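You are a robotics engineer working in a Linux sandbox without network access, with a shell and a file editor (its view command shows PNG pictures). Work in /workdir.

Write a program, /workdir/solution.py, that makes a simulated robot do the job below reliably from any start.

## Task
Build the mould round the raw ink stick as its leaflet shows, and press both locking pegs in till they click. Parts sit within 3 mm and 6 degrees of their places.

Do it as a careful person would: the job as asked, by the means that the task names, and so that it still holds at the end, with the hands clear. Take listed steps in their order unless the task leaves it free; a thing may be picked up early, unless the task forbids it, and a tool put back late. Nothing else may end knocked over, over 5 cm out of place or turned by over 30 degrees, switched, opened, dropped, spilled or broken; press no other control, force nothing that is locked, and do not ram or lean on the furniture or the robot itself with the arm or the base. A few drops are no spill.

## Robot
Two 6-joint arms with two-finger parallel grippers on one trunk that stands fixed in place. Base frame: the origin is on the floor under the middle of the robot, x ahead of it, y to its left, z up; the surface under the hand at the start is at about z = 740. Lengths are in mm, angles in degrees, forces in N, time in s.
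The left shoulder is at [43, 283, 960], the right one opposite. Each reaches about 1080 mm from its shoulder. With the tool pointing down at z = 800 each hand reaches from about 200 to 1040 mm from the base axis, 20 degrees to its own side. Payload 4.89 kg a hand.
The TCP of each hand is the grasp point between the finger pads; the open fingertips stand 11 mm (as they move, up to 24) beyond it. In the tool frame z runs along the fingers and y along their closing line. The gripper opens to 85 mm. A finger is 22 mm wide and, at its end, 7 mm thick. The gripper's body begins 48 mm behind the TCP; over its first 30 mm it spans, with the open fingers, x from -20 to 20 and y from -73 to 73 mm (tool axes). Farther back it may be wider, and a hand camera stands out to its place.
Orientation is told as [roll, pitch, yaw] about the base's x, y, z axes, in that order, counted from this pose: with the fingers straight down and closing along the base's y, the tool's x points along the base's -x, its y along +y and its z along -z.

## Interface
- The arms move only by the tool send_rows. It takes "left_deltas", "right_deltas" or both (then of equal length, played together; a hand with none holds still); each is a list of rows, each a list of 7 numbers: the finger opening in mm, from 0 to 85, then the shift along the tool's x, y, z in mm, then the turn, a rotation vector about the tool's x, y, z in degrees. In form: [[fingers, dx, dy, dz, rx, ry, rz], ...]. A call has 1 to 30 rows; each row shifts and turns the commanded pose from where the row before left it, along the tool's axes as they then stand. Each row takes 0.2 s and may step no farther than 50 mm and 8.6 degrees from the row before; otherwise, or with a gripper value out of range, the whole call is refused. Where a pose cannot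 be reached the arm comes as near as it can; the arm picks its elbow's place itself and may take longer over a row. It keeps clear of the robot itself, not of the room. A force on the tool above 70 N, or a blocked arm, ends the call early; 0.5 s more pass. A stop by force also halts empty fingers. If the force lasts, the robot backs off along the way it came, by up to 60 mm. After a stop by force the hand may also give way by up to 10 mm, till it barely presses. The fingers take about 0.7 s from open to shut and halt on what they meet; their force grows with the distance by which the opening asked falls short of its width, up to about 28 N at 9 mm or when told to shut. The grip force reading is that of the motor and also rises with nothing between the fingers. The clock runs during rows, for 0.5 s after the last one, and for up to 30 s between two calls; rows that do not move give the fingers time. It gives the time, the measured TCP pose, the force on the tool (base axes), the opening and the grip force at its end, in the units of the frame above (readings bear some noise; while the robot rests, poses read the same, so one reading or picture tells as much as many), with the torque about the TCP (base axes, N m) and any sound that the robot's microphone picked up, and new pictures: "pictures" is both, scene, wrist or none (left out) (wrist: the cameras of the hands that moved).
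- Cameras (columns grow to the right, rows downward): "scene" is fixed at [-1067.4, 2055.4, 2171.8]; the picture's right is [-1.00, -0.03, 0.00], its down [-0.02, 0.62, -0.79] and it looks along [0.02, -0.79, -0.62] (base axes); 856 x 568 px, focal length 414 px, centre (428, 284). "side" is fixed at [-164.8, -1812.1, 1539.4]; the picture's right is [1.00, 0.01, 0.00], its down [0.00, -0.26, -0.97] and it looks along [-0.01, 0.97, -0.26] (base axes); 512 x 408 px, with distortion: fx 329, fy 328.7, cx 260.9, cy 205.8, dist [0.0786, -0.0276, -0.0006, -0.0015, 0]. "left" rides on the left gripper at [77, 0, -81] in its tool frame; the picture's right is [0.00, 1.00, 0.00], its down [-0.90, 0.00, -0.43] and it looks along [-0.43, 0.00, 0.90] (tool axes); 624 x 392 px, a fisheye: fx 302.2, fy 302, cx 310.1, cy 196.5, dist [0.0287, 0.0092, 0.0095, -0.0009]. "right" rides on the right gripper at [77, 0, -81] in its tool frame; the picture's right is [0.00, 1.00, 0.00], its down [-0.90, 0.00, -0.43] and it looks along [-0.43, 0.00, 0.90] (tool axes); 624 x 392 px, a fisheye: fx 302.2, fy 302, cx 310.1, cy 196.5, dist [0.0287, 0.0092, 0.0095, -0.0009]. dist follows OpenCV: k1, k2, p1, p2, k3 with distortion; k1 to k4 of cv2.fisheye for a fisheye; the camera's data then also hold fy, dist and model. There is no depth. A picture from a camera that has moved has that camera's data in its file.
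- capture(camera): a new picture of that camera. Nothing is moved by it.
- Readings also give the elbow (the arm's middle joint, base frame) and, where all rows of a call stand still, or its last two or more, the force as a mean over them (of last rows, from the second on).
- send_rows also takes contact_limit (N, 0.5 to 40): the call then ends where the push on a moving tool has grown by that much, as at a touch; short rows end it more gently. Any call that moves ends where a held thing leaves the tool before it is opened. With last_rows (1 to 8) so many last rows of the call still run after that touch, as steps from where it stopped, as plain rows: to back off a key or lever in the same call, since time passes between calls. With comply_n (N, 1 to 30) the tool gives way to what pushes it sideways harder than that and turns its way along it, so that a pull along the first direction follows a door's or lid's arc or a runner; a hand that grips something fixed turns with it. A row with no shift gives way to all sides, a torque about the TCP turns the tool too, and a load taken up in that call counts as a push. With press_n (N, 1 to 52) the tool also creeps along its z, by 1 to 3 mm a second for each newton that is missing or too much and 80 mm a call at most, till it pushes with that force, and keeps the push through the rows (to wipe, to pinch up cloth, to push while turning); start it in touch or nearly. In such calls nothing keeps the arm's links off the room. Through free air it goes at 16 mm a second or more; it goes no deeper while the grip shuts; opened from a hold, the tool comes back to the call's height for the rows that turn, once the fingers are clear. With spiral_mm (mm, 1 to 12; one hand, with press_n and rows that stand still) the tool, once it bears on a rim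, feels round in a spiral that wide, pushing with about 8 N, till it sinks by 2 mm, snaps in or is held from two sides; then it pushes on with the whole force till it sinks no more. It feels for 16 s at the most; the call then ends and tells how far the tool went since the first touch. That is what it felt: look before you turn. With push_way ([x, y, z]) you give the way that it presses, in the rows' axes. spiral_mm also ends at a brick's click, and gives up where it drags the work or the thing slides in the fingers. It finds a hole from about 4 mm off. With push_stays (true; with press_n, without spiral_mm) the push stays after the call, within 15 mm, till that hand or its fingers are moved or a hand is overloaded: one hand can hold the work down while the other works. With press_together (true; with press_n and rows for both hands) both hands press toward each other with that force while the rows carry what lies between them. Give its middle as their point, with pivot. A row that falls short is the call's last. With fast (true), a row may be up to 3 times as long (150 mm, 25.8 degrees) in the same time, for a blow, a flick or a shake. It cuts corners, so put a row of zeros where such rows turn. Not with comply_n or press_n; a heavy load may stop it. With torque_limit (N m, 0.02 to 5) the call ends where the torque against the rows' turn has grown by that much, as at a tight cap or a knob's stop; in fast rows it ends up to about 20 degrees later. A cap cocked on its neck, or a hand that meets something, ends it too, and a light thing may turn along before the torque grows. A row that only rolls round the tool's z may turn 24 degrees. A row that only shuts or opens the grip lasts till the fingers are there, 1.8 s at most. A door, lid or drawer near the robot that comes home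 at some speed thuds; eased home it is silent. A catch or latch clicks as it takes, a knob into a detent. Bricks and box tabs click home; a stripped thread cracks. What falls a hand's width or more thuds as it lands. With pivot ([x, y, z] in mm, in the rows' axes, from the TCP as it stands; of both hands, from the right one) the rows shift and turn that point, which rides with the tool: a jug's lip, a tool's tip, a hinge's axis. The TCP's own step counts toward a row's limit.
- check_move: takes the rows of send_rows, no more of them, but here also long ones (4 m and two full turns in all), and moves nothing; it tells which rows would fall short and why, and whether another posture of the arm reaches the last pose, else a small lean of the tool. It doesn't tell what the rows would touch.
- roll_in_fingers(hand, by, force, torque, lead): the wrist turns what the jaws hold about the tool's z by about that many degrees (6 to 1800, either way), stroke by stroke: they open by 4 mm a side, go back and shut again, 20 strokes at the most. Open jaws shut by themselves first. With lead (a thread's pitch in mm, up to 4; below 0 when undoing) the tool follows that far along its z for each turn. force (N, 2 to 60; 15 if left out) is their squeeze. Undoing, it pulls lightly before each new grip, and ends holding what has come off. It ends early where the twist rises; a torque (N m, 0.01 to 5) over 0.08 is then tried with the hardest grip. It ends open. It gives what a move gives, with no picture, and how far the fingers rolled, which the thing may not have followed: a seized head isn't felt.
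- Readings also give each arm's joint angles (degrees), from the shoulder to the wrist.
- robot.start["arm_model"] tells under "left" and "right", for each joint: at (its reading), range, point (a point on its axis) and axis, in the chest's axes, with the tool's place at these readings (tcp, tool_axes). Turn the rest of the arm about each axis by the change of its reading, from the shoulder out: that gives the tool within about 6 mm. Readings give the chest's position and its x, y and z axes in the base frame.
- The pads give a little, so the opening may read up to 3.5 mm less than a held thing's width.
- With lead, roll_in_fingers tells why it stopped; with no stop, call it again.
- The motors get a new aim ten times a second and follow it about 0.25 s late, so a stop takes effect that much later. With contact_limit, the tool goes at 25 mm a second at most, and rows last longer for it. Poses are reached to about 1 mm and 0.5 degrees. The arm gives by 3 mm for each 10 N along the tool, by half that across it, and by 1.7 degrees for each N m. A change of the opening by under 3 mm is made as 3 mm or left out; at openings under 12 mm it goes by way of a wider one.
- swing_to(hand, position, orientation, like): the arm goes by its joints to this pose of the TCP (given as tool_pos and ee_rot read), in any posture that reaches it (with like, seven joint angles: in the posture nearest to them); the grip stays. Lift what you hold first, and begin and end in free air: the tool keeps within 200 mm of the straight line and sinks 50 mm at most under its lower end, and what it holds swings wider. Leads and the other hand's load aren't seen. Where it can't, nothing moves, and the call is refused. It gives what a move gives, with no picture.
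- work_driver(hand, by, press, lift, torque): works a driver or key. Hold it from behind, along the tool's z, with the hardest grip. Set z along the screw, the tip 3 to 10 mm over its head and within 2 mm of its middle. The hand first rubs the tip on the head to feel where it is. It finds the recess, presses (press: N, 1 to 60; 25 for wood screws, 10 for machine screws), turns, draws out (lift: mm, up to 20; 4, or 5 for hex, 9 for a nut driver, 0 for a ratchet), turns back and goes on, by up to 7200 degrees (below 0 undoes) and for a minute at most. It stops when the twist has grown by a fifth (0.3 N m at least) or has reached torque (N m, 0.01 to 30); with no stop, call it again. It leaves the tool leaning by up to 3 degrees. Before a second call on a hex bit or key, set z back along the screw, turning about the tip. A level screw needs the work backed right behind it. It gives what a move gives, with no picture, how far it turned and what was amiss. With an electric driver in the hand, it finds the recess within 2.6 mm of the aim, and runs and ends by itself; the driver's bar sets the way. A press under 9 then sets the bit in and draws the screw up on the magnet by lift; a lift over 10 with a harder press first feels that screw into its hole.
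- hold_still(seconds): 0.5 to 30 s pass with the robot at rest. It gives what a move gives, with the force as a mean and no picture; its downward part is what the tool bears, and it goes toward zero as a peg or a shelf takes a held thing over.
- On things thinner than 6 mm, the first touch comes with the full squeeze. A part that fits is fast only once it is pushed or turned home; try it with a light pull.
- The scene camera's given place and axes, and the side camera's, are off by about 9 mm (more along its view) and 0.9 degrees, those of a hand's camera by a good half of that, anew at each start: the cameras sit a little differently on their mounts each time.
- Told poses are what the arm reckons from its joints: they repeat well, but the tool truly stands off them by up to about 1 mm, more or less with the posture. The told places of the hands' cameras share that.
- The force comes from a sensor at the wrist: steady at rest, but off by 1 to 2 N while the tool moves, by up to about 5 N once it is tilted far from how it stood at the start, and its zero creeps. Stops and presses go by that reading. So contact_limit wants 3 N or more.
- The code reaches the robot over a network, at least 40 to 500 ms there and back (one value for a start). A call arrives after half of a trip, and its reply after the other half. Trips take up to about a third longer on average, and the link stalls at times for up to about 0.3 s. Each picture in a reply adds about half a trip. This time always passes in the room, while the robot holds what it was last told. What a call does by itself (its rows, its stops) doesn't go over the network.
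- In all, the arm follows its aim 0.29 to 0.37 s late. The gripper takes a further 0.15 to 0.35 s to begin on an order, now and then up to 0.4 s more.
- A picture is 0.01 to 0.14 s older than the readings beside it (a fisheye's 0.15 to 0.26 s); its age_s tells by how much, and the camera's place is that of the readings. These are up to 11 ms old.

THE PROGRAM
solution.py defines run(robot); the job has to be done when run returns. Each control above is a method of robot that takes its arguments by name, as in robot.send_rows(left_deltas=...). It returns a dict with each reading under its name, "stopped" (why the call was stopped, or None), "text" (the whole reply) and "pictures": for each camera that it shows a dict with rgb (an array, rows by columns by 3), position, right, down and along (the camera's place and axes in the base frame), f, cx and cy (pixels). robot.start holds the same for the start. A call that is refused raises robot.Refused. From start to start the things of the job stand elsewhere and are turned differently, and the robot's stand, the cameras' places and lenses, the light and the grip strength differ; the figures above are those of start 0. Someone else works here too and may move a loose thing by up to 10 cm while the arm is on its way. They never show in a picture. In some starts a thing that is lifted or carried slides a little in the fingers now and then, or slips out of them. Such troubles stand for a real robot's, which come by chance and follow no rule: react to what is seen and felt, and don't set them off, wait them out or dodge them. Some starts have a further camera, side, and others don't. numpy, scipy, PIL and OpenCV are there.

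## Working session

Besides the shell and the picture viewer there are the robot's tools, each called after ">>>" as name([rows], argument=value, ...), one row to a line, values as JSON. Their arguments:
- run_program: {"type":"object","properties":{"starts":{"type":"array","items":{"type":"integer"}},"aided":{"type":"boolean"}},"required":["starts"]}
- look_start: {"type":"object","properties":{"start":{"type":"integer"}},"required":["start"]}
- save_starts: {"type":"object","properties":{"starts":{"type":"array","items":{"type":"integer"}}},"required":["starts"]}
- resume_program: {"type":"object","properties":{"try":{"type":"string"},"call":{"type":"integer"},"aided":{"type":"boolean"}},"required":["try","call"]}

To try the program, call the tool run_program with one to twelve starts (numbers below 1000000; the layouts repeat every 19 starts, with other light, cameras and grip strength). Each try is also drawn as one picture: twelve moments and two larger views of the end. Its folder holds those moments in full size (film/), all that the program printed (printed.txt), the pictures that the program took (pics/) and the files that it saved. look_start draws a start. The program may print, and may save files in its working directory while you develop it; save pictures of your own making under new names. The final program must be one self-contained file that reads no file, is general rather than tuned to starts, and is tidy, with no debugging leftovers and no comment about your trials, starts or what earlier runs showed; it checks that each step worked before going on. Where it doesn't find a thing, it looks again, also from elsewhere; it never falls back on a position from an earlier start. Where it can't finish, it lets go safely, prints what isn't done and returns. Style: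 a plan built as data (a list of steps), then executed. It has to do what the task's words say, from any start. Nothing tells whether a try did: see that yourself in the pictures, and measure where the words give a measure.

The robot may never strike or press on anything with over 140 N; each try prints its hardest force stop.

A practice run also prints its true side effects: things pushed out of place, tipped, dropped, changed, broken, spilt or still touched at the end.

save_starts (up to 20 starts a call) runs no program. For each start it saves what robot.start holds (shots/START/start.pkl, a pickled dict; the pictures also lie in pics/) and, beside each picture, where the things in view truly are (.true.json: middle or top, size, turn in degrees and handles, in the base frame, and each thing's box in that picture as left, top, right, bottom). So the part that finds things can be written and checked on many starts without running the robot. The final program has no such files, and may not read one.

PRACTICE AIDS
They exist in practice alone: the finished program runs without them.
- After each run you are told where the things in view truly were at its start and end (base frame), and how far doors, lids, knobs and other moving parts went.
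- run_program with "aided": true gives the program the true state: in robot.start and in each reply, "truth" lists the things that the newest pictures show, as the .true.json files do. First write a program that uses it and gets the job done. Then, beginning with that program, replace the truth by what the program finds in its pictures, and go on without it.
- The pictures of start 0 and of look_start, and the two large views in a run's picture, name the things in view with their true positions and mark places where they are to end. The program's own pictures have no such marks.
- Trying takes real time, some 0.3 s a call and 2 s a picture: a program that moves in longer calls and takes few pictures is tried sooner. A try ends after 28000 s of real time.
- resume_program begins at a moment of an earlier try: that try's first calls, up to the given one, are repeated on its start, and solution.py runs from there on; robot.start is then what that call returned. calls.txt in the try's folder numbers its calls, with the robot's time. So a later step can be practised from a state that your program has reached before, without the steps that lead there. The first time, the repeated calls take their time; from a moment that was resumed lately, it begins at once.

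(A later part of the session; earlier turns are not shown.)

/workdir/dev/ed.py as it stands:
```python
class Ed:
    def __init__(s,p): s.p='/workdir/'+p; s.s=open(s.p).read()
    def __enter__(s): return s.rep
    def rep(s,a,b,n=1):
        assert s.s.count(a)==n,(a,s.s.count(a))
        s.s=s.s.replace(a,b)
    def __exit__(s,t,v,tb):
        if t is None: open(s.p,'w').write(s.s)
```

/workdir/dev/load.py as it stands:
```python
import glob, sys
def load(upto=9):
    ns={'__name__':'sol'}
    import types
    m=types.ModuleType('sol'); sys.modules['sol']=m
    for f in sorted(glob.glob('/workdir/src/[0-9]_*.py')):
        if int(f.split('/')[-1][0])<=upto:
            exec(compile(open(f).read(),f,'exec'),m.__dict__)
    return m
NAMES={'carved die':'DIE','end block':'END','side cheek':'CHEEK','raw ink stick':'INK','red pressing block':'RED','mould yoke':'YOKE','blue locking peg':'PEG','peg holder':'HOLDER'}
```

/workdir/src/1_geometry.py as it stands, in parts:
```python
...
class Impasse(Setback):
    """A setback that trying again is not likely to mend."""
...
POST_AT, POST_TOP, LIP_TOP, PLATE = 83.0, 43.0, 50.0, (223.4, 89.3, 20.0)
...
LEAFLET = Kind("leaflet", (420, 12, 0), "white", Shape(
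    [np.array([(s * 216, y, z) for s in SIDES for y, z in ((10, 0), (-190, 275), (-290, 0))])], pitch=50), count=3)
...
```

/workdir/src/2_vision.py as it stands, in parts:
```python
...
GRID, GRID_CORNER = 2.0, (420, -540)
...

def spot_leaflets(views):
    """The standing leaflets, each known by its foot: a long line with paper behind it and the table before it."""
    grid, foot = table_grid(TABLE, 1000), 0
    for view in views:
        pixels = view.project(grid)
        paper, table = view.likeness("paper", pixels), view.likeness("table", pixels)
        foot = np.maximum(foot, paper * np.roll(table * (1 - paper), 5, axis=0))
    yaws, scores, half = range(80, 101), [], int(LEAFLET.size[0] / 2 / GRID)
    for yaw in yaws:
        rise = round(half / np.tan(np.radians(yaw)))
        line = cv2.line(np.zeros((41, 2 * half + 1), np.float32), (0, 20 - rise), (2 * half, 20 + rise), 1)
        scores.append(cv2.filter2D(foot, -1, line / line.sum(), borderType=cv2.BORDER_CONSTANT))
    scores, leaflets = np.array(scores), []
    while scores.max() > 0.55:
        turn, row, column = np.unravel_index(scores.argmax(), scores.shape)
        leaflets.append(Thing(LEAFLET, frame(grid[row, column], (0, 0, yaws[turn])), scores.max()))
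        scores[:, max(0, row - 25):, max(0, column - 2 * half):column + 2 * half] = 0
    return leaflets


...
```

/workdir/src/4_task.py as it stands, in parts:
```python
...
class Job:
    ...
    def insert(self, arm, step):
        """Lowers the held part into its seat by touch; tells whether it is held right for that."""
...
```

```bash
cd /workdir && sed -n 330,620p src/4_task.py
```

```text
        return on_grid(self.outside, body[body[:, 2] < TABLE + 60]).max(initial=50) - 50

    def choose_grasp(self, thing, step, most=3):
        """The arm and grasp that bring a part to its seat with the fewest regrasps, up to most; or None."""
        rooms = {}
        for moves in range(most + 1):
            choices = []
            for grasp in sorted(grasps(thing.kind)[0], key=lambda grasp: grasp.cost):
                hand = thing.pose @ grasp.pose
                if grasp.moves > moves or tilt(hand) > STEEPEST or len(choices) > 60:
                    continue
                if grasp not in rooms:
                    rooms[grasp] = self.grasp_room(thing, grasp)[0]
                if rooms[grasp] is None:
                    continue
                cost = (grasp.cost - 3 * rooms[grasp] + leaning_cost(hand) + self.trespass(hand, grasp.width)
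                        + 15 * sum(apart(hand, other) < 5 and askew(hand, other) < 20 for other in self.failed_grasps))
                for arm in self.arms:
                    ease = self.ease(arm, hand, carried(hand))
                    if ease > EASY:
                        choices.append((cost - min(ease, 40) / 5 - 2 * (arm is self.arm), arm, grasp))
            for _, arm, grasp in sorted(choices, key=lambda choice: choice[0]):
                if moves or self.seating(arm, step, inv(grasp.pose), arm.base) is not None:
                    return arm, grasp
        return None

    def pick(self, step):
        """Takes up a part for this step, after a fresh look from above; returns the arm that holds it."""
        things, looked = self.find(step.kind), None
        for _ in range(6):
            for thing in things:
                if choice := self.choose_grasp(thing, step):
                    break
            else:
                self.target = things[0]
                raise Impasse(f"the fingers cannot get at the {step.kind.name}")
            arm, grasp = choice
            hand = thing.pose @ grasp.pose
            if thing in self.fallen or (looked is not None and arm is self.arm
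                                        and apart(hand, looked) < 20 and askew(hand, looked) < 20):
                self.take(arm, thing, grasp)
                return arm
            self.take_stock(arm, self.look_from(arm, carried(hand)))
            things, looked = self.find(step.kind, near=thing.pose), hand
        raise Setback(f"the {step.kind.name} was not found where it had been seen")

    def take(self, arm, thing, grasp):
        """Comes down on a part with a last close look, lifts it, and looks at how it sits in the fingers."""
        kind, hand = thing.kind, thing.pose @ grasp.pose
        way, least = way_out(hand), 0.35 if thing in self.fallen else 0.7
        self.use(arm)
        arm.asked = self.grasp_room(thing, grasp)[1]
        self.travel(arm, moved(hand, 30 * way))
        self.target = thing
        self.failed_grasps.append(hand)
        view, others = arm.look(), self.things(arm, without=thing)
        seen = measure(view, kind, thing.pose, others, (3, 3, 0.3, 0.1, 0.1, 4))
        if (seen.score < least or apart(seen.pose, thing.pose) > 4
                or kind is DIE and is_turned_over([view], seen, others)):
            raise Setback(f"the {kind.name} does not lie as it did")
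        arm.move(moved(seen.pose @ grasp.pose, 22 * way))
        if arm.feel([-22 * way], limit=7, step=2):
            raise Setback(f"the fingers met something at the {kind.name}")
        arm.grip(SHUT)
        if not -4.5 < arm.opening - grasp.width < 1.5:
            raise Setback(f"the fingers missed the {kind.name}")
        self.failed_grasps.pop()
        self.forget(thing)
        self.target = None
        offset = (inv(arm.pose) @ seen.pose)[:3, 3] - inv(grasp.pose)[:3, 3]
        arm.held, arm.span = Thing(kind, moved(inv(grasp.pose), offset * (1, 0, 1))), arm.opening
        self.bare |= cv2.dilate(footprint(apply(thing.pose, kind.shape.corners)), np.ones((21, 21), np.uint8))
        arm.move(moved(posed(arm.aim), 20 * way), step=6)
        self.measure_held(arm, arm.look())

    def let_go(self, arm):
        """Opens the fingers a little and draws them up, clear of what they held."""
        thing = arm.load if arm.held and not arm.has_lost_hold else self.target
        arm.held = None
        if arm.asked == SHUT:
            arm.grip(min(OPEN, max(arm.opening, 0) + 8))
        height = max(CARRY - 25, thing.top + 40 if thing else 0) - arm.aim[2]
        if height > 0:
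            arm.lift(height)

    def free_table(self, arm):
        """A map of the distance to the nearest thing, known or not, and to the border of the job's area."""
        free = cv2.morphologyEx(self.bare, cv2.MORPH_CLOSE, np.ones((5, 5), np.uint8)) & (self.outside < 25)
        for thing in self.things(arm):
            free &= 1 - footprint(apply(thing.pose, thing.kind.shape.corners))
        return cv2.distanceTransform(np.pad(free, 1), cv2.DIST_L2, 3)[1:-1, 1:-1] * GRID

    def placings(self, arm):
        """Poses in which the held part can be laid on the table, with the regrasps left; the best first."""
        kind, grasp = arm.held.kind, inv(arm.held.pose)
        free, skin, to_go = self.free_table(arm), gripper_skin(min(OPEN, arm.span + 8)), grasps(kind)[1]
        spots = table_grid(TABLE)[::15, ::15].reshape(-1, 3)
        spots = spots[on_grid(free, spots) > 25]
        merits = np.minimum(on_grid(free, spots), 110) - 0.2 * norm(spots - apply(arm.base, (0, 160, 0)), axis=1)
        for k in sorted(to_go, key=lambda k: (to_go[k], tilt(ATTITUDES[k] @ grasp))):
            resting = raised(ATTITUDES[k], kind.half_height(ATTITUDES[k]))
            if tilt(resting @ grasp) > STEEPEST + 5 or apply(resting @ grasp, gripper_skin(arm.span))[:, 2].min() < -3:
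                continue
            for spot, yaw in itertools.product(spots[np.argsort(-merits)], range(0, 360, 30)):
                thing = Thing(kind, frame(spot, (0, 0, yaw)) @ resting)
                hand = thing.pose @ grasp
                if (on_grid(free, apply(thing.pose, kind.shape.points)).min() > 15 and not self.trespass(hand, arm.span)
                        and clearance(self.things(arm), apply(hand, skin), floor=0) > 8
                        and self.ease(arm, hand, carried(hand)) > 1.5 * EASY):
                    yield thing, to_go[k]

    def set_down(self, arm, step):
        """Lays the held part on a free spot of the table from where it gets to its seat soonest."""
        placings = list(itertools.islice(self.placings(arm), 30))
        if not placings:
            raise Impasse(f"there is no room to lay the {arm.held.kind.name} down")
        thing = next((thing for thing, moves in placings if self.choose_grasp(thing, step, moves)), placings[0][0])
        self.travel(arm, raised(thing.pose @ inv(arm.held.pose), 35))
        self.measure_held(arm, arm.look())
        arm.move(raised(thing.pose @ inv(arm.held.pose), 20))
        arm.feel([(0, 0, -22)], limit=5)
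        self.let_go(arm)
        self.note(thing)

    def line_up(self, arm, step, nudge):
        """Brings the held part over the way in by sight; returns the hand's pose for the seat, and the base."""
        base = arm.base
        for looks in range(4):
            hand = self.seating(arm, step, arm.held.pose, base)
            if hand is None:
                return None, base
            entry = moved(hand, base[:3, :3] @ np.add(step.way_in[0], (*nudge, -step.drop)))
            if not looks:
                self.travel(arm, raised(entry, 16))
            elif apart(entry, arm.pose) < 0.9 and askew(entry, arm.pose) < 0.5:
                break
            else:
                arm.approach(entry)
            view = arm.look()
            self.measure_held(arm, view)
            base = self.measure_base(arm, view)
        return hand, base

    def insert(self, arm, step):
        """Lowers the held part into its seat by touch; tells whether it is held right for that."""
        for nudge in NUDGES:
            hand, base = self.line_up(arm, step, np.multiply(nudge, step.nudge))
            if hand is None:
                return False
            way = np.array([*step.way_in[1:], (0, 0, step.drop - 1.5)]) - step.way_in[0]
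            arm.feel(way @ base[:3, :3].T, limit=10)
            if arm.pose[2, 3] - hand[2, 3] < 2:
                return True
            arm.lift(step.way_in[0][2] + 5)
        raise Setback(f"the {step.kind.name} does not go in")

    # ------------------------------------------------------------ the plan's actions

    def survey(self, _):
        """Finds the base and the leaflets, calibrates both cameras, and takes stock of the parts."""
        views = {arm: [self.look_over(arm, *place) for place in SURVEY] for arm in self.arms}
        every_view = sum(views.values(), [])
        self.leaflets = spot_leaflets(every_view)
        base = max(map(sight_base, every_view), key=lambda thing: thing.score)
        for arm, place in itertools.product(self.arms, SEARCH):
            if base.score < 0.5:
                base = sight_base(self.look_over(arm, *place))
        if base.score < 0.5:
            raise Impasse("the mould's base was not found")
        for arm in reversed(self.arms):
            self.calibrate_camera(arm, np.r_[base.pose[:2, 3], TABLE + 35])
            for view in views[arm]:
                view.remount(arm.mount)
        self.leaflets = spot_leaflets(every_view)
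        for arm in self.arms:
            for view in views[arm]:
                self.take_stock(arm, view)
        corners = [apply(thing.pose, thing.kind.shape.corners) for thing in self.loose + self.mould(self.arm.base)]
        self.outside = cv2.distanceTransform(1 - footprint(np.vstack(corners)), cv2.DIST_L2, 3) * GRID

    def fit(self, step):
        """Brings a part to its seat, by way of the table where it has to be taken anew."""
        thing = next((thing for thing in self.find(step.kind) if sits(step, thing.pose, self.arm.base)), None)
        if thing:
            self.forget(thing)
        else:
            for _ in range(4):
                if self.insert(self.pick(step), step):
                    break
                self.set_down(self.arm, step)
            else:
                raise Setback(f"the {step.kind.name} was not taken the right way")
            self.let_go(self.arm)
        arm, seat = self.arm, raised(seat_poses(step, np.eye(4))[0], step.drop * (step.kind is PEG))
        view = arm.look()
        base = self.measure_base(arm, view)
        seen = measure(view, step.kind, base @ seat, self.mould(base), (1, 1, 2, 1, 1, 2), (2, 1, 0.5, 0.5))
        self.seated[step] = Thing(step.kind, seat)
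        if seen.score < SEEN or not sits(step, seen.pose, base):
            self.review(self.look_round(arm.base[:3, 3]))
        if step not in self.seated:
            raise Setback(f"the {step.kind.name} did not stay in its seat")

    def press(self, step):
        """Pushes a peg home with the shut fingertips."""
        top = np.add(step.seat, (0, 0, PEG.size[0] / 2 + tip_length(SHUT)))
        ways = [(arm, arm.base @ frame(top, (0, 0, yaw))) for arm in self.arms for yaw in (-90, 0, 180)]
        arm, hand = max(ways, key=lambda way: (min(self.ease(way[0], way[1], carried(way[1])), EASY), way[0] is self.arm))
        self.use(arm)
        arm.asked = SHUT
        self.travel(arm, raised(hand, 24))
        for _ in range(2):
            arm.feel([(0, 0, -26)], limit=4)
            arm.feel([(0, 0, -27)], limit=38, step=0.9)
            height, clicked = arm.pose[2, 3] - hand[2, 3], "snap" in arm.heard or "click" in arm.heard
            arm.move(raised(hand, 24), step=8)
            if clicked:
                break
        if abs(height) > 3:
            raise Setback("the peg did not go home")
        for fitted, part in self.seated.items():
            if fitted.seat == step.seat:
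                part.pose = seat_poses(fitted, np.eye(4))[0]

    def inspect(self, _):
        self.review(self.look_round(self.arm.base[:3, 3]))
        if len(self.seated) < sum(step.action == "fit" for step in PLAN):
            raise Setback("a part has left its seat")

    # ------------------------------------------------------------ after a setback, and at the end

    def recover(self, step):
        """Frees the hand, then looks at how things lie where the setback happened."""
        arm = self.arm
        if step.kind is None:
            return
        lost = arm.load if arm.held else self.target or Thing(step.kind, arm.pose)
        self.missing.append(lost)
        if arm.held and not arm.has_lost_hold:
            self.set_down(arm, step)
        else:
            self.let_go(arm)
        self.target = None
        self.hunt(lost)

    def withdraw(self, step):
        """Lays down what is still held, if need be where it is, and takes the hand out of the way."""
        arm, mishaps = self.arm, suppress(Setback, self.arm.robot.Refused)
        with mishaps:
            if arm.held and not arm.has_lost_hold:
                self.set_down(arm, step)
        with mishaps:
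            if arm.held and not arm.has_lost_hold:
                arm.feel([(0, 0, TABLE - arm.aim[2])], limit=5, step=3)
        with mishaps:
            self.let_go(arm)
        with mishaps:
            self.park(arm)


def run(robot):
    job = Job(robot)
    patience, step, set_back = dict.fromkeys(PLAN, PATIENCE), None, False
    while to_do := [step for step in PLAN if step not in job.done]:
        step = step if set_back else to_do[0]
        if patience[step] <= 0:
            print("Not done:", "; ".join(left.name for left in to_do))
            break
        try:
            if set_back:
                job.recover(step)
            else:
                getattr(job, step.action)(step)
                job.done.add(step)
            set_back = False
        except (Setback, robot.Refused) as setback:
            print(f"{step.name}: {setback}")
            patience[step] -= PATIENCE // 3 if isinstance(setback, Impasse) else 1
            set_back = True
    job.withdraw(step)
```

```bash
cd /workdir && cat dev/hooks.py dev/mkjob.py dev/lg.sh; ls; ls dev; ls tries 2>/dev/null | tail -30
```

```text
# ---------------------------------------------------------------- development hooks
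import pickle, time as _time, builtins as _b, sys as _sys, random as _random
_N = [0]
_STATE = {}
_SABOTAGE = @SAB@
_MAXDROPS = @MAXD@

def _log(*a):
    with open("log.txt", "a") as f:
        _b.print(*a, file=f)

def print(*a):
    _log("!!", *a)
    _STATE.setdefault("said", []).append(" ".join(map(str, a)))
    _b.print(*a)

def _fmt(x):
    if isinstance(x, np.ndarray) and x.shape == (4, 4):
        return str(spelled(x).round(1).tolist())
    if isinstance(x, Thing):
        return f"{x.kind.name}:{x.score:.2f}@{_fmt(x.pose)}"
    if isinstance(x, (Step, Kind)):
        return x.name
    if isinstance(x, Grasp):
        return f"grasp(w{x.width} m{x.moves} c{x.cost:.0f} {_fmt(x.pose)})"
    if isinstance(x, Arm):
        return x.side
    if isinstance(x, (list, tuple)):
        return "[" + ", ".join(_fmt(v) for v in x) + "]"
    if isinstance(x, View):
        return f"view{x.number}"
    if isinstance(x, np.ndarray):
        return str(x.round(1).tolist())
    if isinstance(x, float):
        return f"{x:.2f}"
    return str(x)

def _wrap(cls, name, after=None, before=False):
    inner = getattr(cls, name)
    def outer(self, *a, **k):
        if before:
            _log(f"> {name} {_fmt(a)}")
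        r = inner(self, *a, **k)
        if after:
            after(self, r, *a, **k)
        return r
    setattr(cls, name, outer)

def _truth(reply):
    t = reply.get("truth")
    return [] if not t else t["things"] if isinstance(t, dict) else t

def _look2(self):
    reply = self.robot.capture(camera=self.side)
    picture = reply["pictures"][self.side]
    view = View(picture, self.pose, self.opening, self.mount)
    view.number = _N[0]; _N[0] += 1
    view.truth = _truth(reply)
    meta = dict(picture={k: v for k, v in picture.items() if k != "rgb"}, hand=self.pose, opening=self.opening, mount=self.mount, side=self.side, base=self.base,
                held=None if not self.held else (self.held.kind.name, self.held.pose), truth=view.truth)
    job = _STATE.get("job")
    meta["loose"] = [(t.kind.name, t.pose) for t in job.loose + job.fallen]
    meta["seated"] = [(t.kind.name, t.pose) for t in job.seated.values()]
    meta["leaflets"] = [t.pose for t in job.leaflets]
    meta["png"] = cv2.imencode(".png", picture["rgb"][:, :, ::-1])[1]
    pickle.dump(meta, open(f"v{view.number:03d}.pkl", "wb"))
    _log(f"  view{view.number} t={self.reply['time']} {self.side} {_fmt(self.pose)} open {self.opening}")
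    if self.held and view.truth:
        near = min(view.truth, key=lambda t: norm(np.array(t["centre"]) - (self.pose @ self.held.pose)[:3, 3]))
        _log("  TRUE in hand", near["name"], apply(inv(self.pose), near["centre"]).round(1), near["yaw"], near["tilt"])
    return view
Arm.look = _look2

def _sent(self, r, waypoints, **k):
    sound = [line for line in self.heard.split("\n") if line.startswith("heard")]
    if r or k or sound:
        _log(f"  send t={self.reply['time']} {k} -> {str(r)[:70]} {sound} at {_fmt(self.pose)} aimz {self.aim[2]:.1f} F {self.reply[self.side + '_wrist_force']} open {self.opening}")
_wrap(Arm, "send", _sent)
_wrap(Arm, "grip", lambda s, r, o: _log(f"  grip {o:.1f} -> {s.opening} force {s.reply[s.side + '_grasp_force']}"))
_wrap(Arm, "approach", lambda s, r, p: _log(f"  approach miss {_fmt(inv(p) @ s.pose)}"))
def _init(s, r, robot):
    _STATE.update(job=s, dice=_random.Random(int(robot.start["left_tool_pos"][0] * 10)), drops=0)
_wrap(Job, "__init__", _init)
_wrap(Job, "take_stock", lambda s, r, *a: _log("  stock", [f"{t.kind.name}:{t.score:.2f}@{spelled(t.pose)[[0, 1, 5]].round().tolist()}" for t in s.loose]))
_wrap(Job, "survey", lambda s, r, *a: _log("  leaflets", _fmt(s.leaflets)))
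_follow = Arm.follow
def _follow2(self, waypoints, step=35.0):
    start, doubt = self.aim, np.sqrt(np.diag(self.doubt))
    try:
        return _follow(self, waypoints, step)
    except Setback as e:
        _log("  FOLLOW", e, "from", _fmt(start), "to", _fmt(waypoints[-1]), "at", _fmt(self.pose), "doubt", doubt.round(2).tolist(), "joints", self.reply[self.side + "_joint angles"], "F", self.reply[self.side + "_wrist_force"], self.reply["stopped"])
        raise
Arm.follow = _follow2
_wrap(Job, "calibrate_camera", lambda s, r, arm, *a: _log("  calibrated", arm.side, _fmt(arm.mount), _fmt(arm.base)))
_wrap(Job, "measure_held", lambda s, r, arm, *a: _log("  held", _fmt(arm.held)))
_wrap(Job, "take", lambda s, r, arm, t, g: _log("  taken", _fmt(arm.held)), before=True)
_wrap(Job, "measure_base", lambda s, r, arm, *a: _log("  base", _fmt(inv(arm.base) @ r)))
for _name in ("fit", "press", "set_down", "recover", "line_up", "hunt", "note", "review", "inspect", "shove"):
    if hasattr(Job, _name):
        _wrap(Job, _name, before=True)
_best = best
def best(choices):
    if _sys._getframe(1).f_code.co_name == "measure_held":
        hand = _STATE["job"].arm.pose
        _log("  hyp", [f"{m:.2f} {_fmt(inv(hand) @ p)}" for m, p in choices])
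    return _best(choices)
_measure = measure
def measure(view, kind, guess, *a, **k):
    r = _measure(view, kind, guess, *a, **k)
    if _sys._getframe(1).f_code.co_name not in ("<listcomp>", "detect", "sight_base"):
        _log(f"  measure {_sys._getframe(1).f_code.co_name} {_fmt(r)} from {_fmt(guess)}")
    return r
_freely = measure_freely
def measure_freely(views, kind, guess, *a, **k):
    r = _freely(views, kind, guess, *a, **k)
    if _sys._getframe(1).f_code.co_name == "review":
        _log(f"  reviewed {_fmt(r)} from {_fmt(guess)}")
    return r
_locate = locate
def locate(views, kind, centre, others, *a):
    t0 = _time.time()
    r = _locate(views, kind, centre, others, *a)
    pickle.dump(dict(views=[v.number for v in views], kind=kind.name, centre=centre, others=[(t.kind.name, t.pose) for t in others], found=(r.score, r.pose)),
                open(f"loc{views[0].number:03d}_{kind.name[:3]}{len(others)}.pkl", "wb"))
    true = {(t["name"], tuple(t["centre"]), t["yaw"], t["tilt"]) for v in views for t in v.truth if kind.name.split()[-1] in t["name"] and kind.name.split()[0] in t["name"]}
    _log(f"  located {_fmt(r)} in {_fmt(views)} ({_time.time() - t0:.0f}s) TRUE {[t[1:] for t in true]}")
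    return r

if _SABOTAGE:
    _travel = Job.travel
    def _travel2(self, arm, pose):
        dice = _STATE["dice"]
        if arm.held and _STATE["drops"] < _MAXDROPS and dice.random() < _SABOTAGE:
            _STATE["drops"] += 1
            share = dice.choice([0, 1, dice.random(), dice.random(), dice.uniform(0.7, 1)])
            point = arm.aim + share * (arm.chain.waypoint(pose) - arm.aim)
            point[2] = max(point[2], CARRY)
            _travel(self, arm, posed(point))
            tip = posed(arm.aim) @ frame(rpy=(dice.gauss(0, 8), dice.gauss(0, 5), 0))
            arm.move(tip)
            held, arm.held = arm.held, None
            arm.grip(min(OPEN, arm.span + 6)); arm.grip(SHUT)
            arm.held = held
            _log("  SABOTAGE at", _fmt(arm.pose), round(share, 2))
            raise Setback(f"test drop of the {held.kind.name}")
        return _travel(self, arm, pose)
    Job.travel = _travel2
import sys,time; sys.path.insert(0,'/workdir/dev')
from vw import *
class R:
    Refused=RuntimeError
def mkjob(run,n,bare=True):
    st=int(run.split('start')[1]); import os
    r=R(); r.start=pickle.load(open(f'/workdir/shots/{st if os.path.exists(f"/workdir/shots/{st}") else st%19}/start.pkl','rb'))
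    job=S.Job(r); v=get(run,n); m=v.meta
    for a in job.arms: a.base=m['base']
    arm=job.arm=job.arms[m['side']=='right']; arm.mount=m['mount']
    arm.reply=dict(r.start); p=S.spelled(m['hand']); arm.reply.update({f'{arm.side}_tool_pos':p[:3],f'{arm.side}_ee_rot':p[3:],f'{arm.side}_opening':m['opening']}); arm.aim=p
    job.leaflets=[S.Thing(S.LEAFLET,p) for p in m['leaflets']]
    for nme,p in m['loose']: job.note(S.Thing(KINDS[nme],p))
    fits=[s for s in S.PLAN if s.action=='fit']
    for nme,p in m['seated']:
        job.seated[min((s for s in fits if s.kind.name==nme),key=lambda s:np.linalg.norm(p[:3,3]-s.seat))]=S.Thing(KINDS[nme],p)
    if m['held']: arm.held=S.Thing(KINDS[m['held'][0]],m['held'][1]); arm.span=m['opening']
    first=next(mm for mm in (pickle.load(open(f'{rundir(run)}/v{k:03d}.pkl','rb')) for k in range(10,40)) if mm['loose'])
    pts=np.vstack([S.apply(p,KINDS[nme].shape.corners) for nme,p in first['loose']]+[S.apply(first['base'],S.BASE.shape.corners)])
    job.outside=cv2.distanceTransform(1-S.footprint(pts),cv2.DIST_L2,3)*S.GRID
    if bare:
        lines=open(f'{rundir(run)}/log.txt').read().split('\n'); last=None; ks=[0,1,2,3]
        for l in lines:
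            if l.startswith('  view'): last=int(l.split()[0][4:])
            if l.startswith('> hunt'): pass
            if l.startswith('  stock') and 18<last<n: ks.append(last)
        for k in ks:
            w=get(run,k); cells=S.table_grid(S.TABLE); px=w.project(cells)
            steep=w.shows(px)&(np.linalg.norm(cells-w.eye,axis=2)<1.5*(w.eye[2]-S.TABLE))
            job.bare[steep]=w.likeness('table',px)[steep]>0.5
    return job,arm,v
#!/bin/bash
# lg.sh run_start [extra exclusion]
grep -v "  stock\|  sight\|  base\|  approach\|  view\|  grip\|  calibrated\|  leaflets${2:+\\|$2}" /workdir/runs/$1/log.txt | sed -e 's/\.0\([],)]\)/\1/g' -e 's/-0\([],]\)/0\1/g' -e 's/, /,/g' -e "s/'contact_limit': //" -e 's/view//g'
build.sh
dev
mont.py
pics
runs
shots
solution.py
src
start0
view
ba0.py
cam0.py
cols.pkl
colstat.py
ed.py
edge0.py
exp_drop.py
explore_old.py
fit2.py
fitbase.npy
fitbase.py
hooks.py
layouts.pkl
lg.sh
lib0.py
lib1.py
load.py
mkjob.py
patch.py
src_v1
src_v2
t_aim.py
t_chain.py
t_detect.py
t_layout.py
t_layouts.py
t_leaf.py
t_loc.py
t_sight.py
t_size.py
vw.py
```

```bash
cd /workdir; cat dev/vw.py; cat dev/t_leaf.py; ls runs | tail -30
```

```text
import sys,pickle,glob; sys.path.insert(0,'/workdir/dev')
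from load import *
import numpy as np, cv2
S=load(4)
KINDS={k.name:k for k in S.LOOSE_KINDS+(S.BASE,)}
def rundir(r): return glob.glob(f"/workdir/runs/{r}")[0] if "_" in str(r) else glob.glob(f"/workdir/runs/{int(r):03d}_*")[0]
def get(r,n,mount=None):
    m=pickle.load(open(f'{rundir(r)}/v{int(n):03d}.pkl','rb'))
    pic=dict(m['picture']); pic['rgb']=cv2.imdecode(m['png'],1)[:,:,::-1].copy()
    v=S.View(pic,m['hand'],m['opening'],m['mount'] if mount is None else mount); v.rgb=pic['rgb']; v.meta=m
    return v
def draw(v,things,k=3,crop=None,mask=True,gamma=0.75):
    rgb=(255*(v.rgb/255.)**gamma).astype(np.uint8)
    img=cv2.resize(rgb[:,:,::-1],None,fx=k,fy=k,interpolation=cv2.INTER_CUBIC)
    if mask:
        cs,_=cv2.findContours(cv2.resize(v.clear,None,fx=k,fy=k,interpolation=cv2.INTER_NEAREST),cv2.RETR_LIST,cv2.CHAIN_APPROX_NONE)
        cv2.drawContours(img,cs,-1,(255,128,0),1)
    for t,col in things:
        _,px,_,_=v.edges(t.kind.shape,t.pose,[o for o,_ in things if o is not t and o.kind is not t.kind])
        for p in px: cv2.circle(img,(int((p[0]+.5)*k),int((p[1]+.5)*k)),1,col,-1)
    if crop: img=img[crop[1]*k:crop[3]*k,crop[0]*k:crop[2]*k]
    return img
def scene(v):
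    m=v.meta; out=[]
    if m['base'] is not None:
        out.append((S.Thing(S.BASE,m['base']),(0,255,255)))
        out+=[(S.Thing(KINDS[n],m['base']@p),(255,255,0)) for n,p in m['seated']]
    if m['held']: out.append((S.Thing(KINDS[m['held'][0]],m['hand']@m['held'][1]),(0,255,0)))
    out+=[(S.Thing(KINDS[n],p),(255,0,255)) for n,p in m['loose']]
    return out
if __name__=='__main__':
    r=sys.argv[1]; mode=sys.argv[2]; ims=[]
    for n in sys.argv[3:]:
        v=get(r,n)
        if mode=='full': im=draw(v,scene(v),k=1 if len(sys.argv)>7 else 2 if len(sys.argv)==4 else 1)
        elif mode=='raw': im=draw(v,[],k=1 if len(sys.argv)>4 else 2,mask=False)
        elif mode=='rawc': im=draw(v,[],k=3,crop=(210,110,410,340),mask=False)
        else: im=draw(v,scene(v),k=3,crop=(210,110,410,340))
        cv2.putText(im,str(n),(5,20),0,0.7,(0,0,255),2); ims.append(im)
    cols=min(len(ims),3 if mode in('crop','rawc') else 2 if len(ims)<5 else 3)
    while len(ims)%cols: ims.append(ims[0]*0)
    cv2.imwrite('/workdir/view/v.png',np.vstack([np.hstack(ims[i:i+cols]) for i in range(0,len(ims),cols)]))
import sys; sys.path.insert(0,'/workdir/dev')
from vw import *
import os,time
for d in sorted(glob.glob('/workdir/runs/0*')):
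    run=os.path.basename(d)
    if not os.path.exists(d+'/v020.pkl') or int(run[:3])<9: continue
    late=[pickle.load(open(f'{d}/v{k:03d}.pkl','rb')) for k in range(4,21)]
    mounts={m['side']:m['mount'] for m in late}
    raw=[get(run,n) for n in range(4)]
    t=time.time(); a=S.spot_leaflets(raw); t=time.time()-t
    for v in raw: v.remount(mounts[v.meta['side']])
    b=S.spot_leaflets(raw)
    f=lambda L:' '.join(f"{l.score:.2f}@{l.pose[0,3]:.0f},{l.pose[1,3]:.0f},{S.angles(l.pose)[2]:.0f}" for l in L)
    print(run,int(run.split('start')[1])%19,'| raw',f(a),'| cal',f(b),'| old',[S.spelled(p)[[0,1,5]].round().astype(int).tolist() for p in late[-1]['leaflets']])
005_start0
008_start0
009_start0
009_start1
009_start2
009_start3
010_start1
010_start4
011_start1
011_start6
012_start100
012_start101
012_start102
012_start103
013_start104
013_start105
013_start106
013_start107
013_start108
013_start109
013_start110
013_start111
014_start1
014_start3
015_start106
015_start112
015_start113
015_start114
015_start115
015_start118
```

View /workdir/start0/pics/000_left.png

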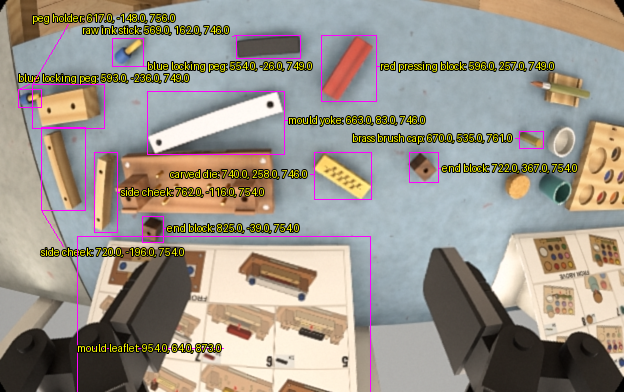

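```bash
cd /workdir && python3 dev/t_leaf.py | cut -c1-230
```

```text
009_start0 0 | raw 0.99@858,72,91 0.89@846,780,89 0.61@668,-2,100 | cal 1.00@862,64,90 0.88@852,746,90 | old [[864, 76, 90]]
009_start1 1 | raw 1.00@814,-108,90 1.00@800,634,90 | cal 1.00@814,-106,90 1.00@802,638,90 | old [[812, -108, 89]]
009_start2 2 | raw 1.00@800,68,89 0.88@798,730,90 | cal 1.00@802,76,88 0.88@802,740,90 | old [[804, 72, 87]]
009_start3 3 | raw 1.00@812,-16,90 0.99@794,722,91 0.61@582,42,86 | cal 1.00@814,-10,90 0.99@800,732,90 | old [[816, -24, 89]]
010_start1 1 | raw 1.00@814,-108,90 1.00@800,630,90 0.55@472,-382,83 | cal 1.00@814,-106,90 1.00@800,632,90 0.55@472,-384,83 | old [[812, -108, 90]]
010_start4 4 | raw 0.95@870,50,90 0.92@858,772,90 | cal 0.95@864,50,90 0.93@852,768,90 | old [[868, 64, 87]]
011_start1 1 | raw 1.00@814,-108,90 1.00@800,636,90 0.55@472,-380,84 | cal 1.00@814,-106,90 1.00@802,638,90 0.55@472,-382,84 | old [[812, -108, 89]]
011_start6 6 | raw 0.99@904,780,90 0.97@910,54,90 | cal 1.00@912,50,90 0.98@900,782,90 | old [[904, 748, 88], [912, 0, 90]]
012_start100 5 | raw 1.00@870,-6,90 0.98@858,730,90 0.68@608,-112,84 | cal 1.00@864,-2,90 0.98@852,734,90 0.63@616,2,83 | old [[864, -8, 89], [852, 708, 90]]
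012_start101 6 | raw 0.96@918,54,89 0.92@888,776,90 0.72@636,-94,90 | cal 0.97@918,56,89 0.95@902,784,90 0.62@646,-70,90 | old []
012_start102 7 | raw 1.00@776,-120,90 1.00@794,634,90 | cal 1.00@782,-116,90 1.00@800,632,90 | old [[784, -128, 89], [816, 768, 90]]
012_start103 8 | raw 1.00@806,-72,91 1.00@800,684,90 | cal 1.00@806,-78,91 1.00@800,682,90 | old [[800, 656, 89], [896, -196, 93]]
013_start104 9 | raw 1.00@804,118,92 0.73@806,788,89 | cal 1.00@804,106,92 0.71@802,716,90 | old [[896, -4, 97]]
013_start105 10 | raw 1.00@854,-66,91 1.00@854,680,90 0.59@648,74,84 | cal 1.00@858,-52,92 1.00@852,684,90 0.56@654,144,88 | old [[860, -60, 91], [852, 684, 90]]
013_start106 11 | raw 1.00@800,64,89 1.00@810,678,89 0.56@560,-120,86 | cal 1.00@800,64,89 1.00@800,682,90 0.59@560,-134,86 | old [[796, 40, 88], [800, 688, 90]]
013_start107 12 | raw 1.00@808,-48,90 0.99@790,670,90 | cal 1.00@808,-48,90 0.99@802,682,90 | old [[812, -56, 89], [804, 668, 89]]
013_start108 13 | raw 1.00@810,72,90 0.87@792,732,90 | cal 1.00@814,68,90 0.87@798,730,90 | old [[816, 64, 88], [804, 768, 89], [780, -880, 91]]
013_start109 14 | raw 0.99@804,10,89 0.89@808,738,90 | cal 0.99@804,8,89 0.89@802,738,90 | old [[804, 768, 90], [892, -112, 89]]
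013_start110 15 | raw 1.00@842,108,92 0.83@850,770,90 0.56@662,154,89 | cal 1.00@840,116,92 0.84@852,772,90 0.56@662,158,89 | old [[828, -740, 91]]
013_start111 16 | raw 1.00@812,-118,89 1.00@808,642,89 | cal 1.00@816,-128,89 1.00@802,630,90 | old []
014_start1 1 | raw 1.00@814,-108,90 1.00@800,624,90 | cal 1.00@814,-104,90 1.00@802,638,90 0.55@472,-384,83 | old [[812, -108, 89]]
014_start3 3 | raw 1.00@812,-16,90 0.98@794,722,91 0.61@582,44,86 | cal 1.00@816,-18,90 0.99@798,732,90 0.55@586,46,88 | old [[816, -24, 89]]
015_start106 11 | raw 1.00@800,62,89 1.00@812,680,90 0.55@560,-126,86 | cal 1.00@800,62,89 1.00@800,684,90 0.58@558,-142,87 | old [[796, 40, 88], [804, 672, 89]]
015_start112 17 | raw 0.99@914,718,89 0.84@912,-70,90 | cal 1.00@902,684,90 0.82@912,-66,91 | old [[920, 832, 90]]
015_start113 18 | raw 1.00@812,24,92 0.89@798,730,90 0.61@540,-82,86 | cal 1.00@812,30,91 0.91@802,744,90 0.61@540,-82,86 | old [[812, 28, 91], [804, 768, 89]]
015_start114 0 | raw 0.96@866,60,91 0.94@858,778,90 | cal 1.00@866,56,91 0.97@848,756,90 | old [[864, 60, 90], [852, 772, 89]]
015_start115 1 | raw 1.00@812,-108,90 0.99@798,634,90 0.61@476,-326,85 | cal 1.00@812,-108,90 1.00@800,636,90 0.61@474,-332,87 | old [[812, -92, 89]]
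015_start118 4 | raw 1.00@866,44,90 0.95@850,770,90 | cal 1.00@866,42,90 0.95@850,770,90 | old [[864, 56, 90], [852, 684, 89]]
```

```bash
cd /workdir && cp -r src dev/src_v3 && python3 - <<'E'
import sys; sys.path.insert(0,'dev')
from ed import Ed
with Ed('src/2_vision.py') as rep:
    rep('''def spot_leaflets(views):
    """The standing leaflets, each known by its foot: a long line with paper behind it and the table before it."""''',
'''def spot_leaflets(views, base):
    """The leaflets behind the base, each known by its foot: a long line with paper behind and table before it."""''')
    rep('''    yaws, scores, half = range(80, 101), [], int(LEAFLET.size[0] / 2 / GRID)
''','''    foot[grid[..., 0] < base[0, 3] + PLATE[1] / 2] = 0
    yaws, scores, half = range(80, 101), [], int(LEAFLET.size[0] / 2 / GRID)
''')
    rep('while scores.max() > 0.55:','while scores.max() > 0.6:')
with Ed('src/4_task.py') as rep:
    rep('''        self.leaflets = spot_leaflets(every_view)
        base = max(''','''        base = max(''')
    rep('''            raise Impasse("the mould's base was not found")
''','''            raise Impasse("the mould's base was not found")
        self.leaflets = spot_leaflets(every_view, base.pose)
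''')
    rep('''        self.leaflets = spot_leaflets(every_view)
        for arm in self.arms:''','''        self.leaflets = spot_leaflets(every_view, self.arm.base)
        for arm in self.arms:''')
E
sed -i 's/S.spot_leaflets(raw)/S.spot_leaflets(raw,late[-1]["base"] if late[-1]["base"] is not None else late[8]["base"])/' dev/t_leaf.py && python3 dev/t_leaf.py | cut -c1-130 | sed 's/| old.*//' | tail -28; dev/lg.sh 015_start114 | tail -60 | cut -c1-220
```

```text
009_start0 0 | raw 0.99@858,72,91 0.89@846,780,89 | cal 1.00@862,64,90 0.88@852,746,90 
009_start1 1 | raw 1.00@814,-108,90 1.00@800,634,90 | cal 1.00@814,-106,90 1.00@802,638,90 
009_start2 2 | raw 1.00@800,68,89 0.88@798,730,90 | cal 1.00@802,76,88 0.88@802,740,90 
009_start3 3 | raw 1.00@812,-16,90 0.99@794,722,91 | cal 1.00@814,-10,90 0.99@800,732,90 
010_start1 1 | raw 1.00@814,-108,90 1.00@800,630,90 | cal 1.00@814,-106,90 1.00@800,632,90 
010_start4 4 | raw 0.95@870,50,90 0.92@858,772,90 | cal 0.95@864,50,90 0.93@852,768,90 
011_start1 1 | raw 1.00@814,-108,90 1.00@800,636,90 | cal 1.00@814,-106,90 1.00@802,638,90 
011_start6 6 | raw 0.99@904,780,90 0.97@910,54,90 | cal 1.00@912,50,90 0.98@900,782,90 
012_start100 5 | raw 1.00@870,-6,90 0.98@858,730,90 | cal 1.00@864,-2,90 0.98@852,734,90 
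012_start101 6 | raw 0.96@918,54,89 0.92@888,776,90 | cal 0.97@918,56,89 0.95@902,784,90 
012_start102 7 | raw 1.00@776,-120,90 1.00@794,634,90 | cal 1.00@782,-116,90 1.00@800,632,90 
012_start103 8 | raw 1.00@806,-72,91 1.00@800,684,90 | cal 1.00@806,-78,91 1.00@800,682,90 
013_start104 9 | raw 1.00@804,118,92 0.73@806,788,89 | cal 1.00@804,106,92 0.71@802,716,90 
013_start105 10 | raw 1.00@854,-66,91 1.00@854,680,90 | cal 1.00@858,-52,92 1.00@852,684,90 
013_start106 11 | raw 1.00@800,64,89 1.00@810,678,89 | cal 1.00@800,64,89 1.00@800,682,90 
013_start107 12 | raw 1.00@808,-48,90 0.99@790,670,90 | cal 1.00@808,-48,90 0.99@802,682,90 
013_start108 13 | raw 1.00@810,72,90 0.87@792,732,90 | cal 1.00@814,68,90 0.87@798,730,90 
013_start109 14 | raw 0.99@804,10,89 0.89@808,738,90 | cal 0.99@804,8,89 0.89@802,738,90 
013_start110 15 | raw 1.00@842,108,92 0.83@850,770,90 | cal 1.00@840,116,92 0.84@852,772,90 
013_start111 16 | raw 1.00@812,-118,89 1.00@808,642,89 | cal 1.00@816,-128,89 1.00@802,630,90 
014_start1 1 | raw 1.00@814,-108,90 1.00@800,624,90 | cal 1.00@814,-104,90 1.00@802,638,90 
014_start3 3 | raw 1.00@812,-16,90 0.98@794,722,91 | cal 1.00@816,-18,90 0.99@798,732,90 
015_start106 11 | raw 1.00@800,62,89 1.00@812,680,90 | cal 1.00@800,62,89 1.00@800,684,90 
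015_start112 17 | raw 0.99@914,718,89 0.84@912,-70,90 | cal 1.00@902,684,90 0.82@912,-66,91 
015_start113 18 | raw 1.00@812,24,92 0.89@798,730,90 | cal 1.00@812,30,91 0.91@802,744,90 
015_start114 0 | raw 0.96@866,60,91 0.94@858,778,90 | cal 1.00@866,56,91 0.97@848,756,90 
015_start115 1 | raw 1.00@812,-108,90 0.99@798,634,90 | cal 1.00@812,-108,90 1.00@800,636,90 
015_start118 4 | raw 1.00@866,44,90 0.95@850,770,90 | cal 1.00@866,42,90 0.95@850,770,90 
!! put in the ink stick: the fingers cannot get at the ink stick
> recover [put in the ink stick]
> hunt [ink stick:0.62@[747.1,47.4,785.5,-12.2,-0.2,90]]
  located ink stick:0.66@[750.5,46.1,783.2,37.5,-0.3,90.2] in [103,104,105,106,107] (3s) TRUE []
> note [ink stick:0.66@[750.5,46.1,783.2,37.5,-0.3,90.2]]
> re [[103,104,105,106,107]]
  reed end block:0.69@[749.9,-4.5,774,-4.6,0.5,89] from [748.6,-4.3,773.6,-0.1,-0.1,89.9]
  reed end block:0.71@[749.3,101.4,774.3,-3.6,-0.1,89.6] from [748.7,101.7,773.8,-0.1,-0.1,89.9]
  reed side cheek:0.96@[769.5,48.3,774.2,0.4,0,89.8] from [769.5,48.7,773.7,-0.1,-0.1,89.9]
  reed side cheek:0.91@[727.7,49.3,774.1,-0.3,-0.1,89.9] from [727.7,48.8,773.7,-0.1,-0.1,89.9]
> fit [put in the ink stick]
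> take [right,ink stick:0.66@[750.5,46.1,783.2,37.5,-0.3,90.2],grasp(w77.0 m1 c33 [0,11.8,13.8,0,45,90])]
  measure take ink stick:0.45@[746.7,45.9,783.3,37.5,-0.3,89.9] from [750.5,46.1,783.2,37.5,-0.3,90.2]
  send t=868.0 {7} -> None [] at [745.5,46.1,800.9,0.1,7.5,-179.8] aimz 801.3 F [0.7,0.1,0.7] open 85.0
!! put in the ink stick: the fingers missed the ink stick
> recover [put in the ink stick]
> hunt [ink stick:0.66@[750.5,46.1,783.2,37.5,-0.3,90.2]]
  located ink stick:0.64@[747.3,49.5,786.3,-5.7,0.2,89.7] in [109,110,111,112,113] (3s) TRUE []
> note [ink stick:0.64@[747.3,49.5,786.3,-5.7,0.2,89.7]]
> re [[109,110,111,112,113]]
  reed end block:0.72@[750.1,-4.4,774,-4.5,0.2,90] from [748.6,-4.3,773.6,-0.1,-0.1,89.9]
  reed end block:0.72@[749.5,101.6,774.3,-3.8,-0.2,90] from [748.7,101.7,773.8,-0.1,-0.1,89.9]
  reed side cheek:0.94@[769.6,48.5,774.4,0.4,-0.1,89.9] from [769.5,48.7,773.7,-0.1,-0.1,89.9]
  reed side cheek:0.90@[727.7,49.4,774.3,-0.2,-0.1,89.9] from [727.7,48.8,773.7,-0.1,-0.1,89.9]
> fit [put in the ink stick]
> take [right,ink stick:0.64@[747.3,49.5,786.3,-5.7,0.2,89.7],grasp(w77.0 m1 c23 [0,4,15.3,0,0,90])]
  measure take ink stick:0.55@[747.9,50.7,786.5,-5.7,0.2,89.8] from [747.3,49.5,786.3,-5.7,0.2,89.7]
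  send t=930.7 {7} -> None [] at [742.8,50.5,801.3,0.5,6,179.7] aimz 801.5 F [0.2,0.5,1.2] open 85.0
  send t=933.1 {} -> stopped in row 1 (right hand): the held thing left the tool; the comma [] at [743.2,52.5,812.6,0.1,5.8,179.7] aimz 812.6 F [0.1,0.7,2.6] open 0.0
!! put in the ink stick: the fingers missed the ink stick
> recover [put in the ink stick]
> hunt [ink stick:0.64@[747.3,49.5,786.3,-5.7,0.2,89.7]]
  located ink stick:0.65@[750.5,46.4,786.3,-157.9,0.5,89.2] in [115,116,117,118,119] (3s) TRUE []
> note [ink stick:0.65@[750.5,46.4,786.3,-157.9,0.5,89.2]]
> re [[115,116,117,118,119]]
  reed end block:0.71@[749.6,-4.6,774,-3.7,1,88.2] from [748.6,-4.3,773.6,-0.1,-0.1,89.9]
  reed end block:0.77@[749.2,101.8,774.4,-2.8,-1.3,90.5] from [748.7,101.7,773.8,-0.1,-0.1,89.9]
  reed side cheek:0.77@[769.5,48.4,774.1,0.4,-0.1,89.9] from [769.5,48.7,773.7,-0.1,-0.1,89.9]
  reed side cheek:0.90@[728.2,49.2,774,-0.2,-0.1,89.9] from [727.7,48.8,773.7,-0.1,-0.1,89.9]
> fit [put in the ink stick]
> take [right,ink stick:0.65@[750.5,46.4,786.3,22.1,0.5,89.2],grasp(w77.0 m1 c20 [0,5.8,14,0,-25,-90])]
  measure take ink stick:0.50@[749.4,46.5,786.4,22.1,0.5,89.5] from [750.5,46.4,786.3,22.1,0.5,89.2]
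  send t=986.5 {7} -> None [] at [749.7,47.2,801.6,-0.3,-2.8,-0.5] aimz 801.7 F [0.3,0.4,1.5] open 85.0
  send t=988.6 {} -> stopped in row 1 (right hand): the held thing left the tool; the comma [] at [750.2,48.2,811,-0.2,-3.8,-0.4] aimz 811.0 F [-0.4,-0.5,2.7] open 0.0
!! put in the ink stick: the fingers missed the ink stick
> recover [put in the ink stick]
> hunt [ink stick:0.65@[750.5,46.4,786.3,22.1,0.5,89.2]]
  located ink stick:0.69@[748,46.3,786.5,36.2,0.1,89.8] in [121,122,123,124,125] (2s) TRUE []
> note [ink stick:0.69@[748,46.3,786.5,36.2,0.1,89.8]]
> re [[121,122,123,124,125]]
  reed end block:0.71@[749.3,-4.4,774.2,-3.2,1.4,88.8] from [748.6,-4.3,773.6,-0.1,-0.1,89.9]
  reed end block:0.78@[749.2,102,774.3,-2.6,-1.4,90] from [748.7,101.7,773.8,-0.1,-0.1,89.9]
  reed side cheek:0.96@[769.5,48.4,774.2,0.7,-0.1,89.9] from [769.5,48.7,773.7,-0.1,-0.1,89.9]
  reed side cheek:0.89@[728.2,49.3,774.1,0,0,89.9] from [727.7,48.8,773.7,-0.1,-0.1,89.9]
> fit [put in the ink stick]
> take [right,ink stick:0.69@[748,46.3,786.5,36.2,0.1,89.8],grasp(w77.0 m1 c26 [0,9.8,14,0,-25,-90])]
  measure take ink stick:0.78@[747.4,47.3,786.6,36.1,0.1,89.9] from [748,46.3,786.5,36.2,0.1,89.8]
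  send t=1037.0 {7} -> None [] at [748.3,48,803.2,0.1,11.2,0] aimz 803.7 F [0.1,0.2,1.7] open 84.6
!! put in the ink stick: the fingers missed the ink stick
!! Not done: put in the ink stick; put in the pressing block; lay the yoke on the posts; stick the first peg in; press the first peg home; stick the second peg in; press the second peg home; check the finished mould
```

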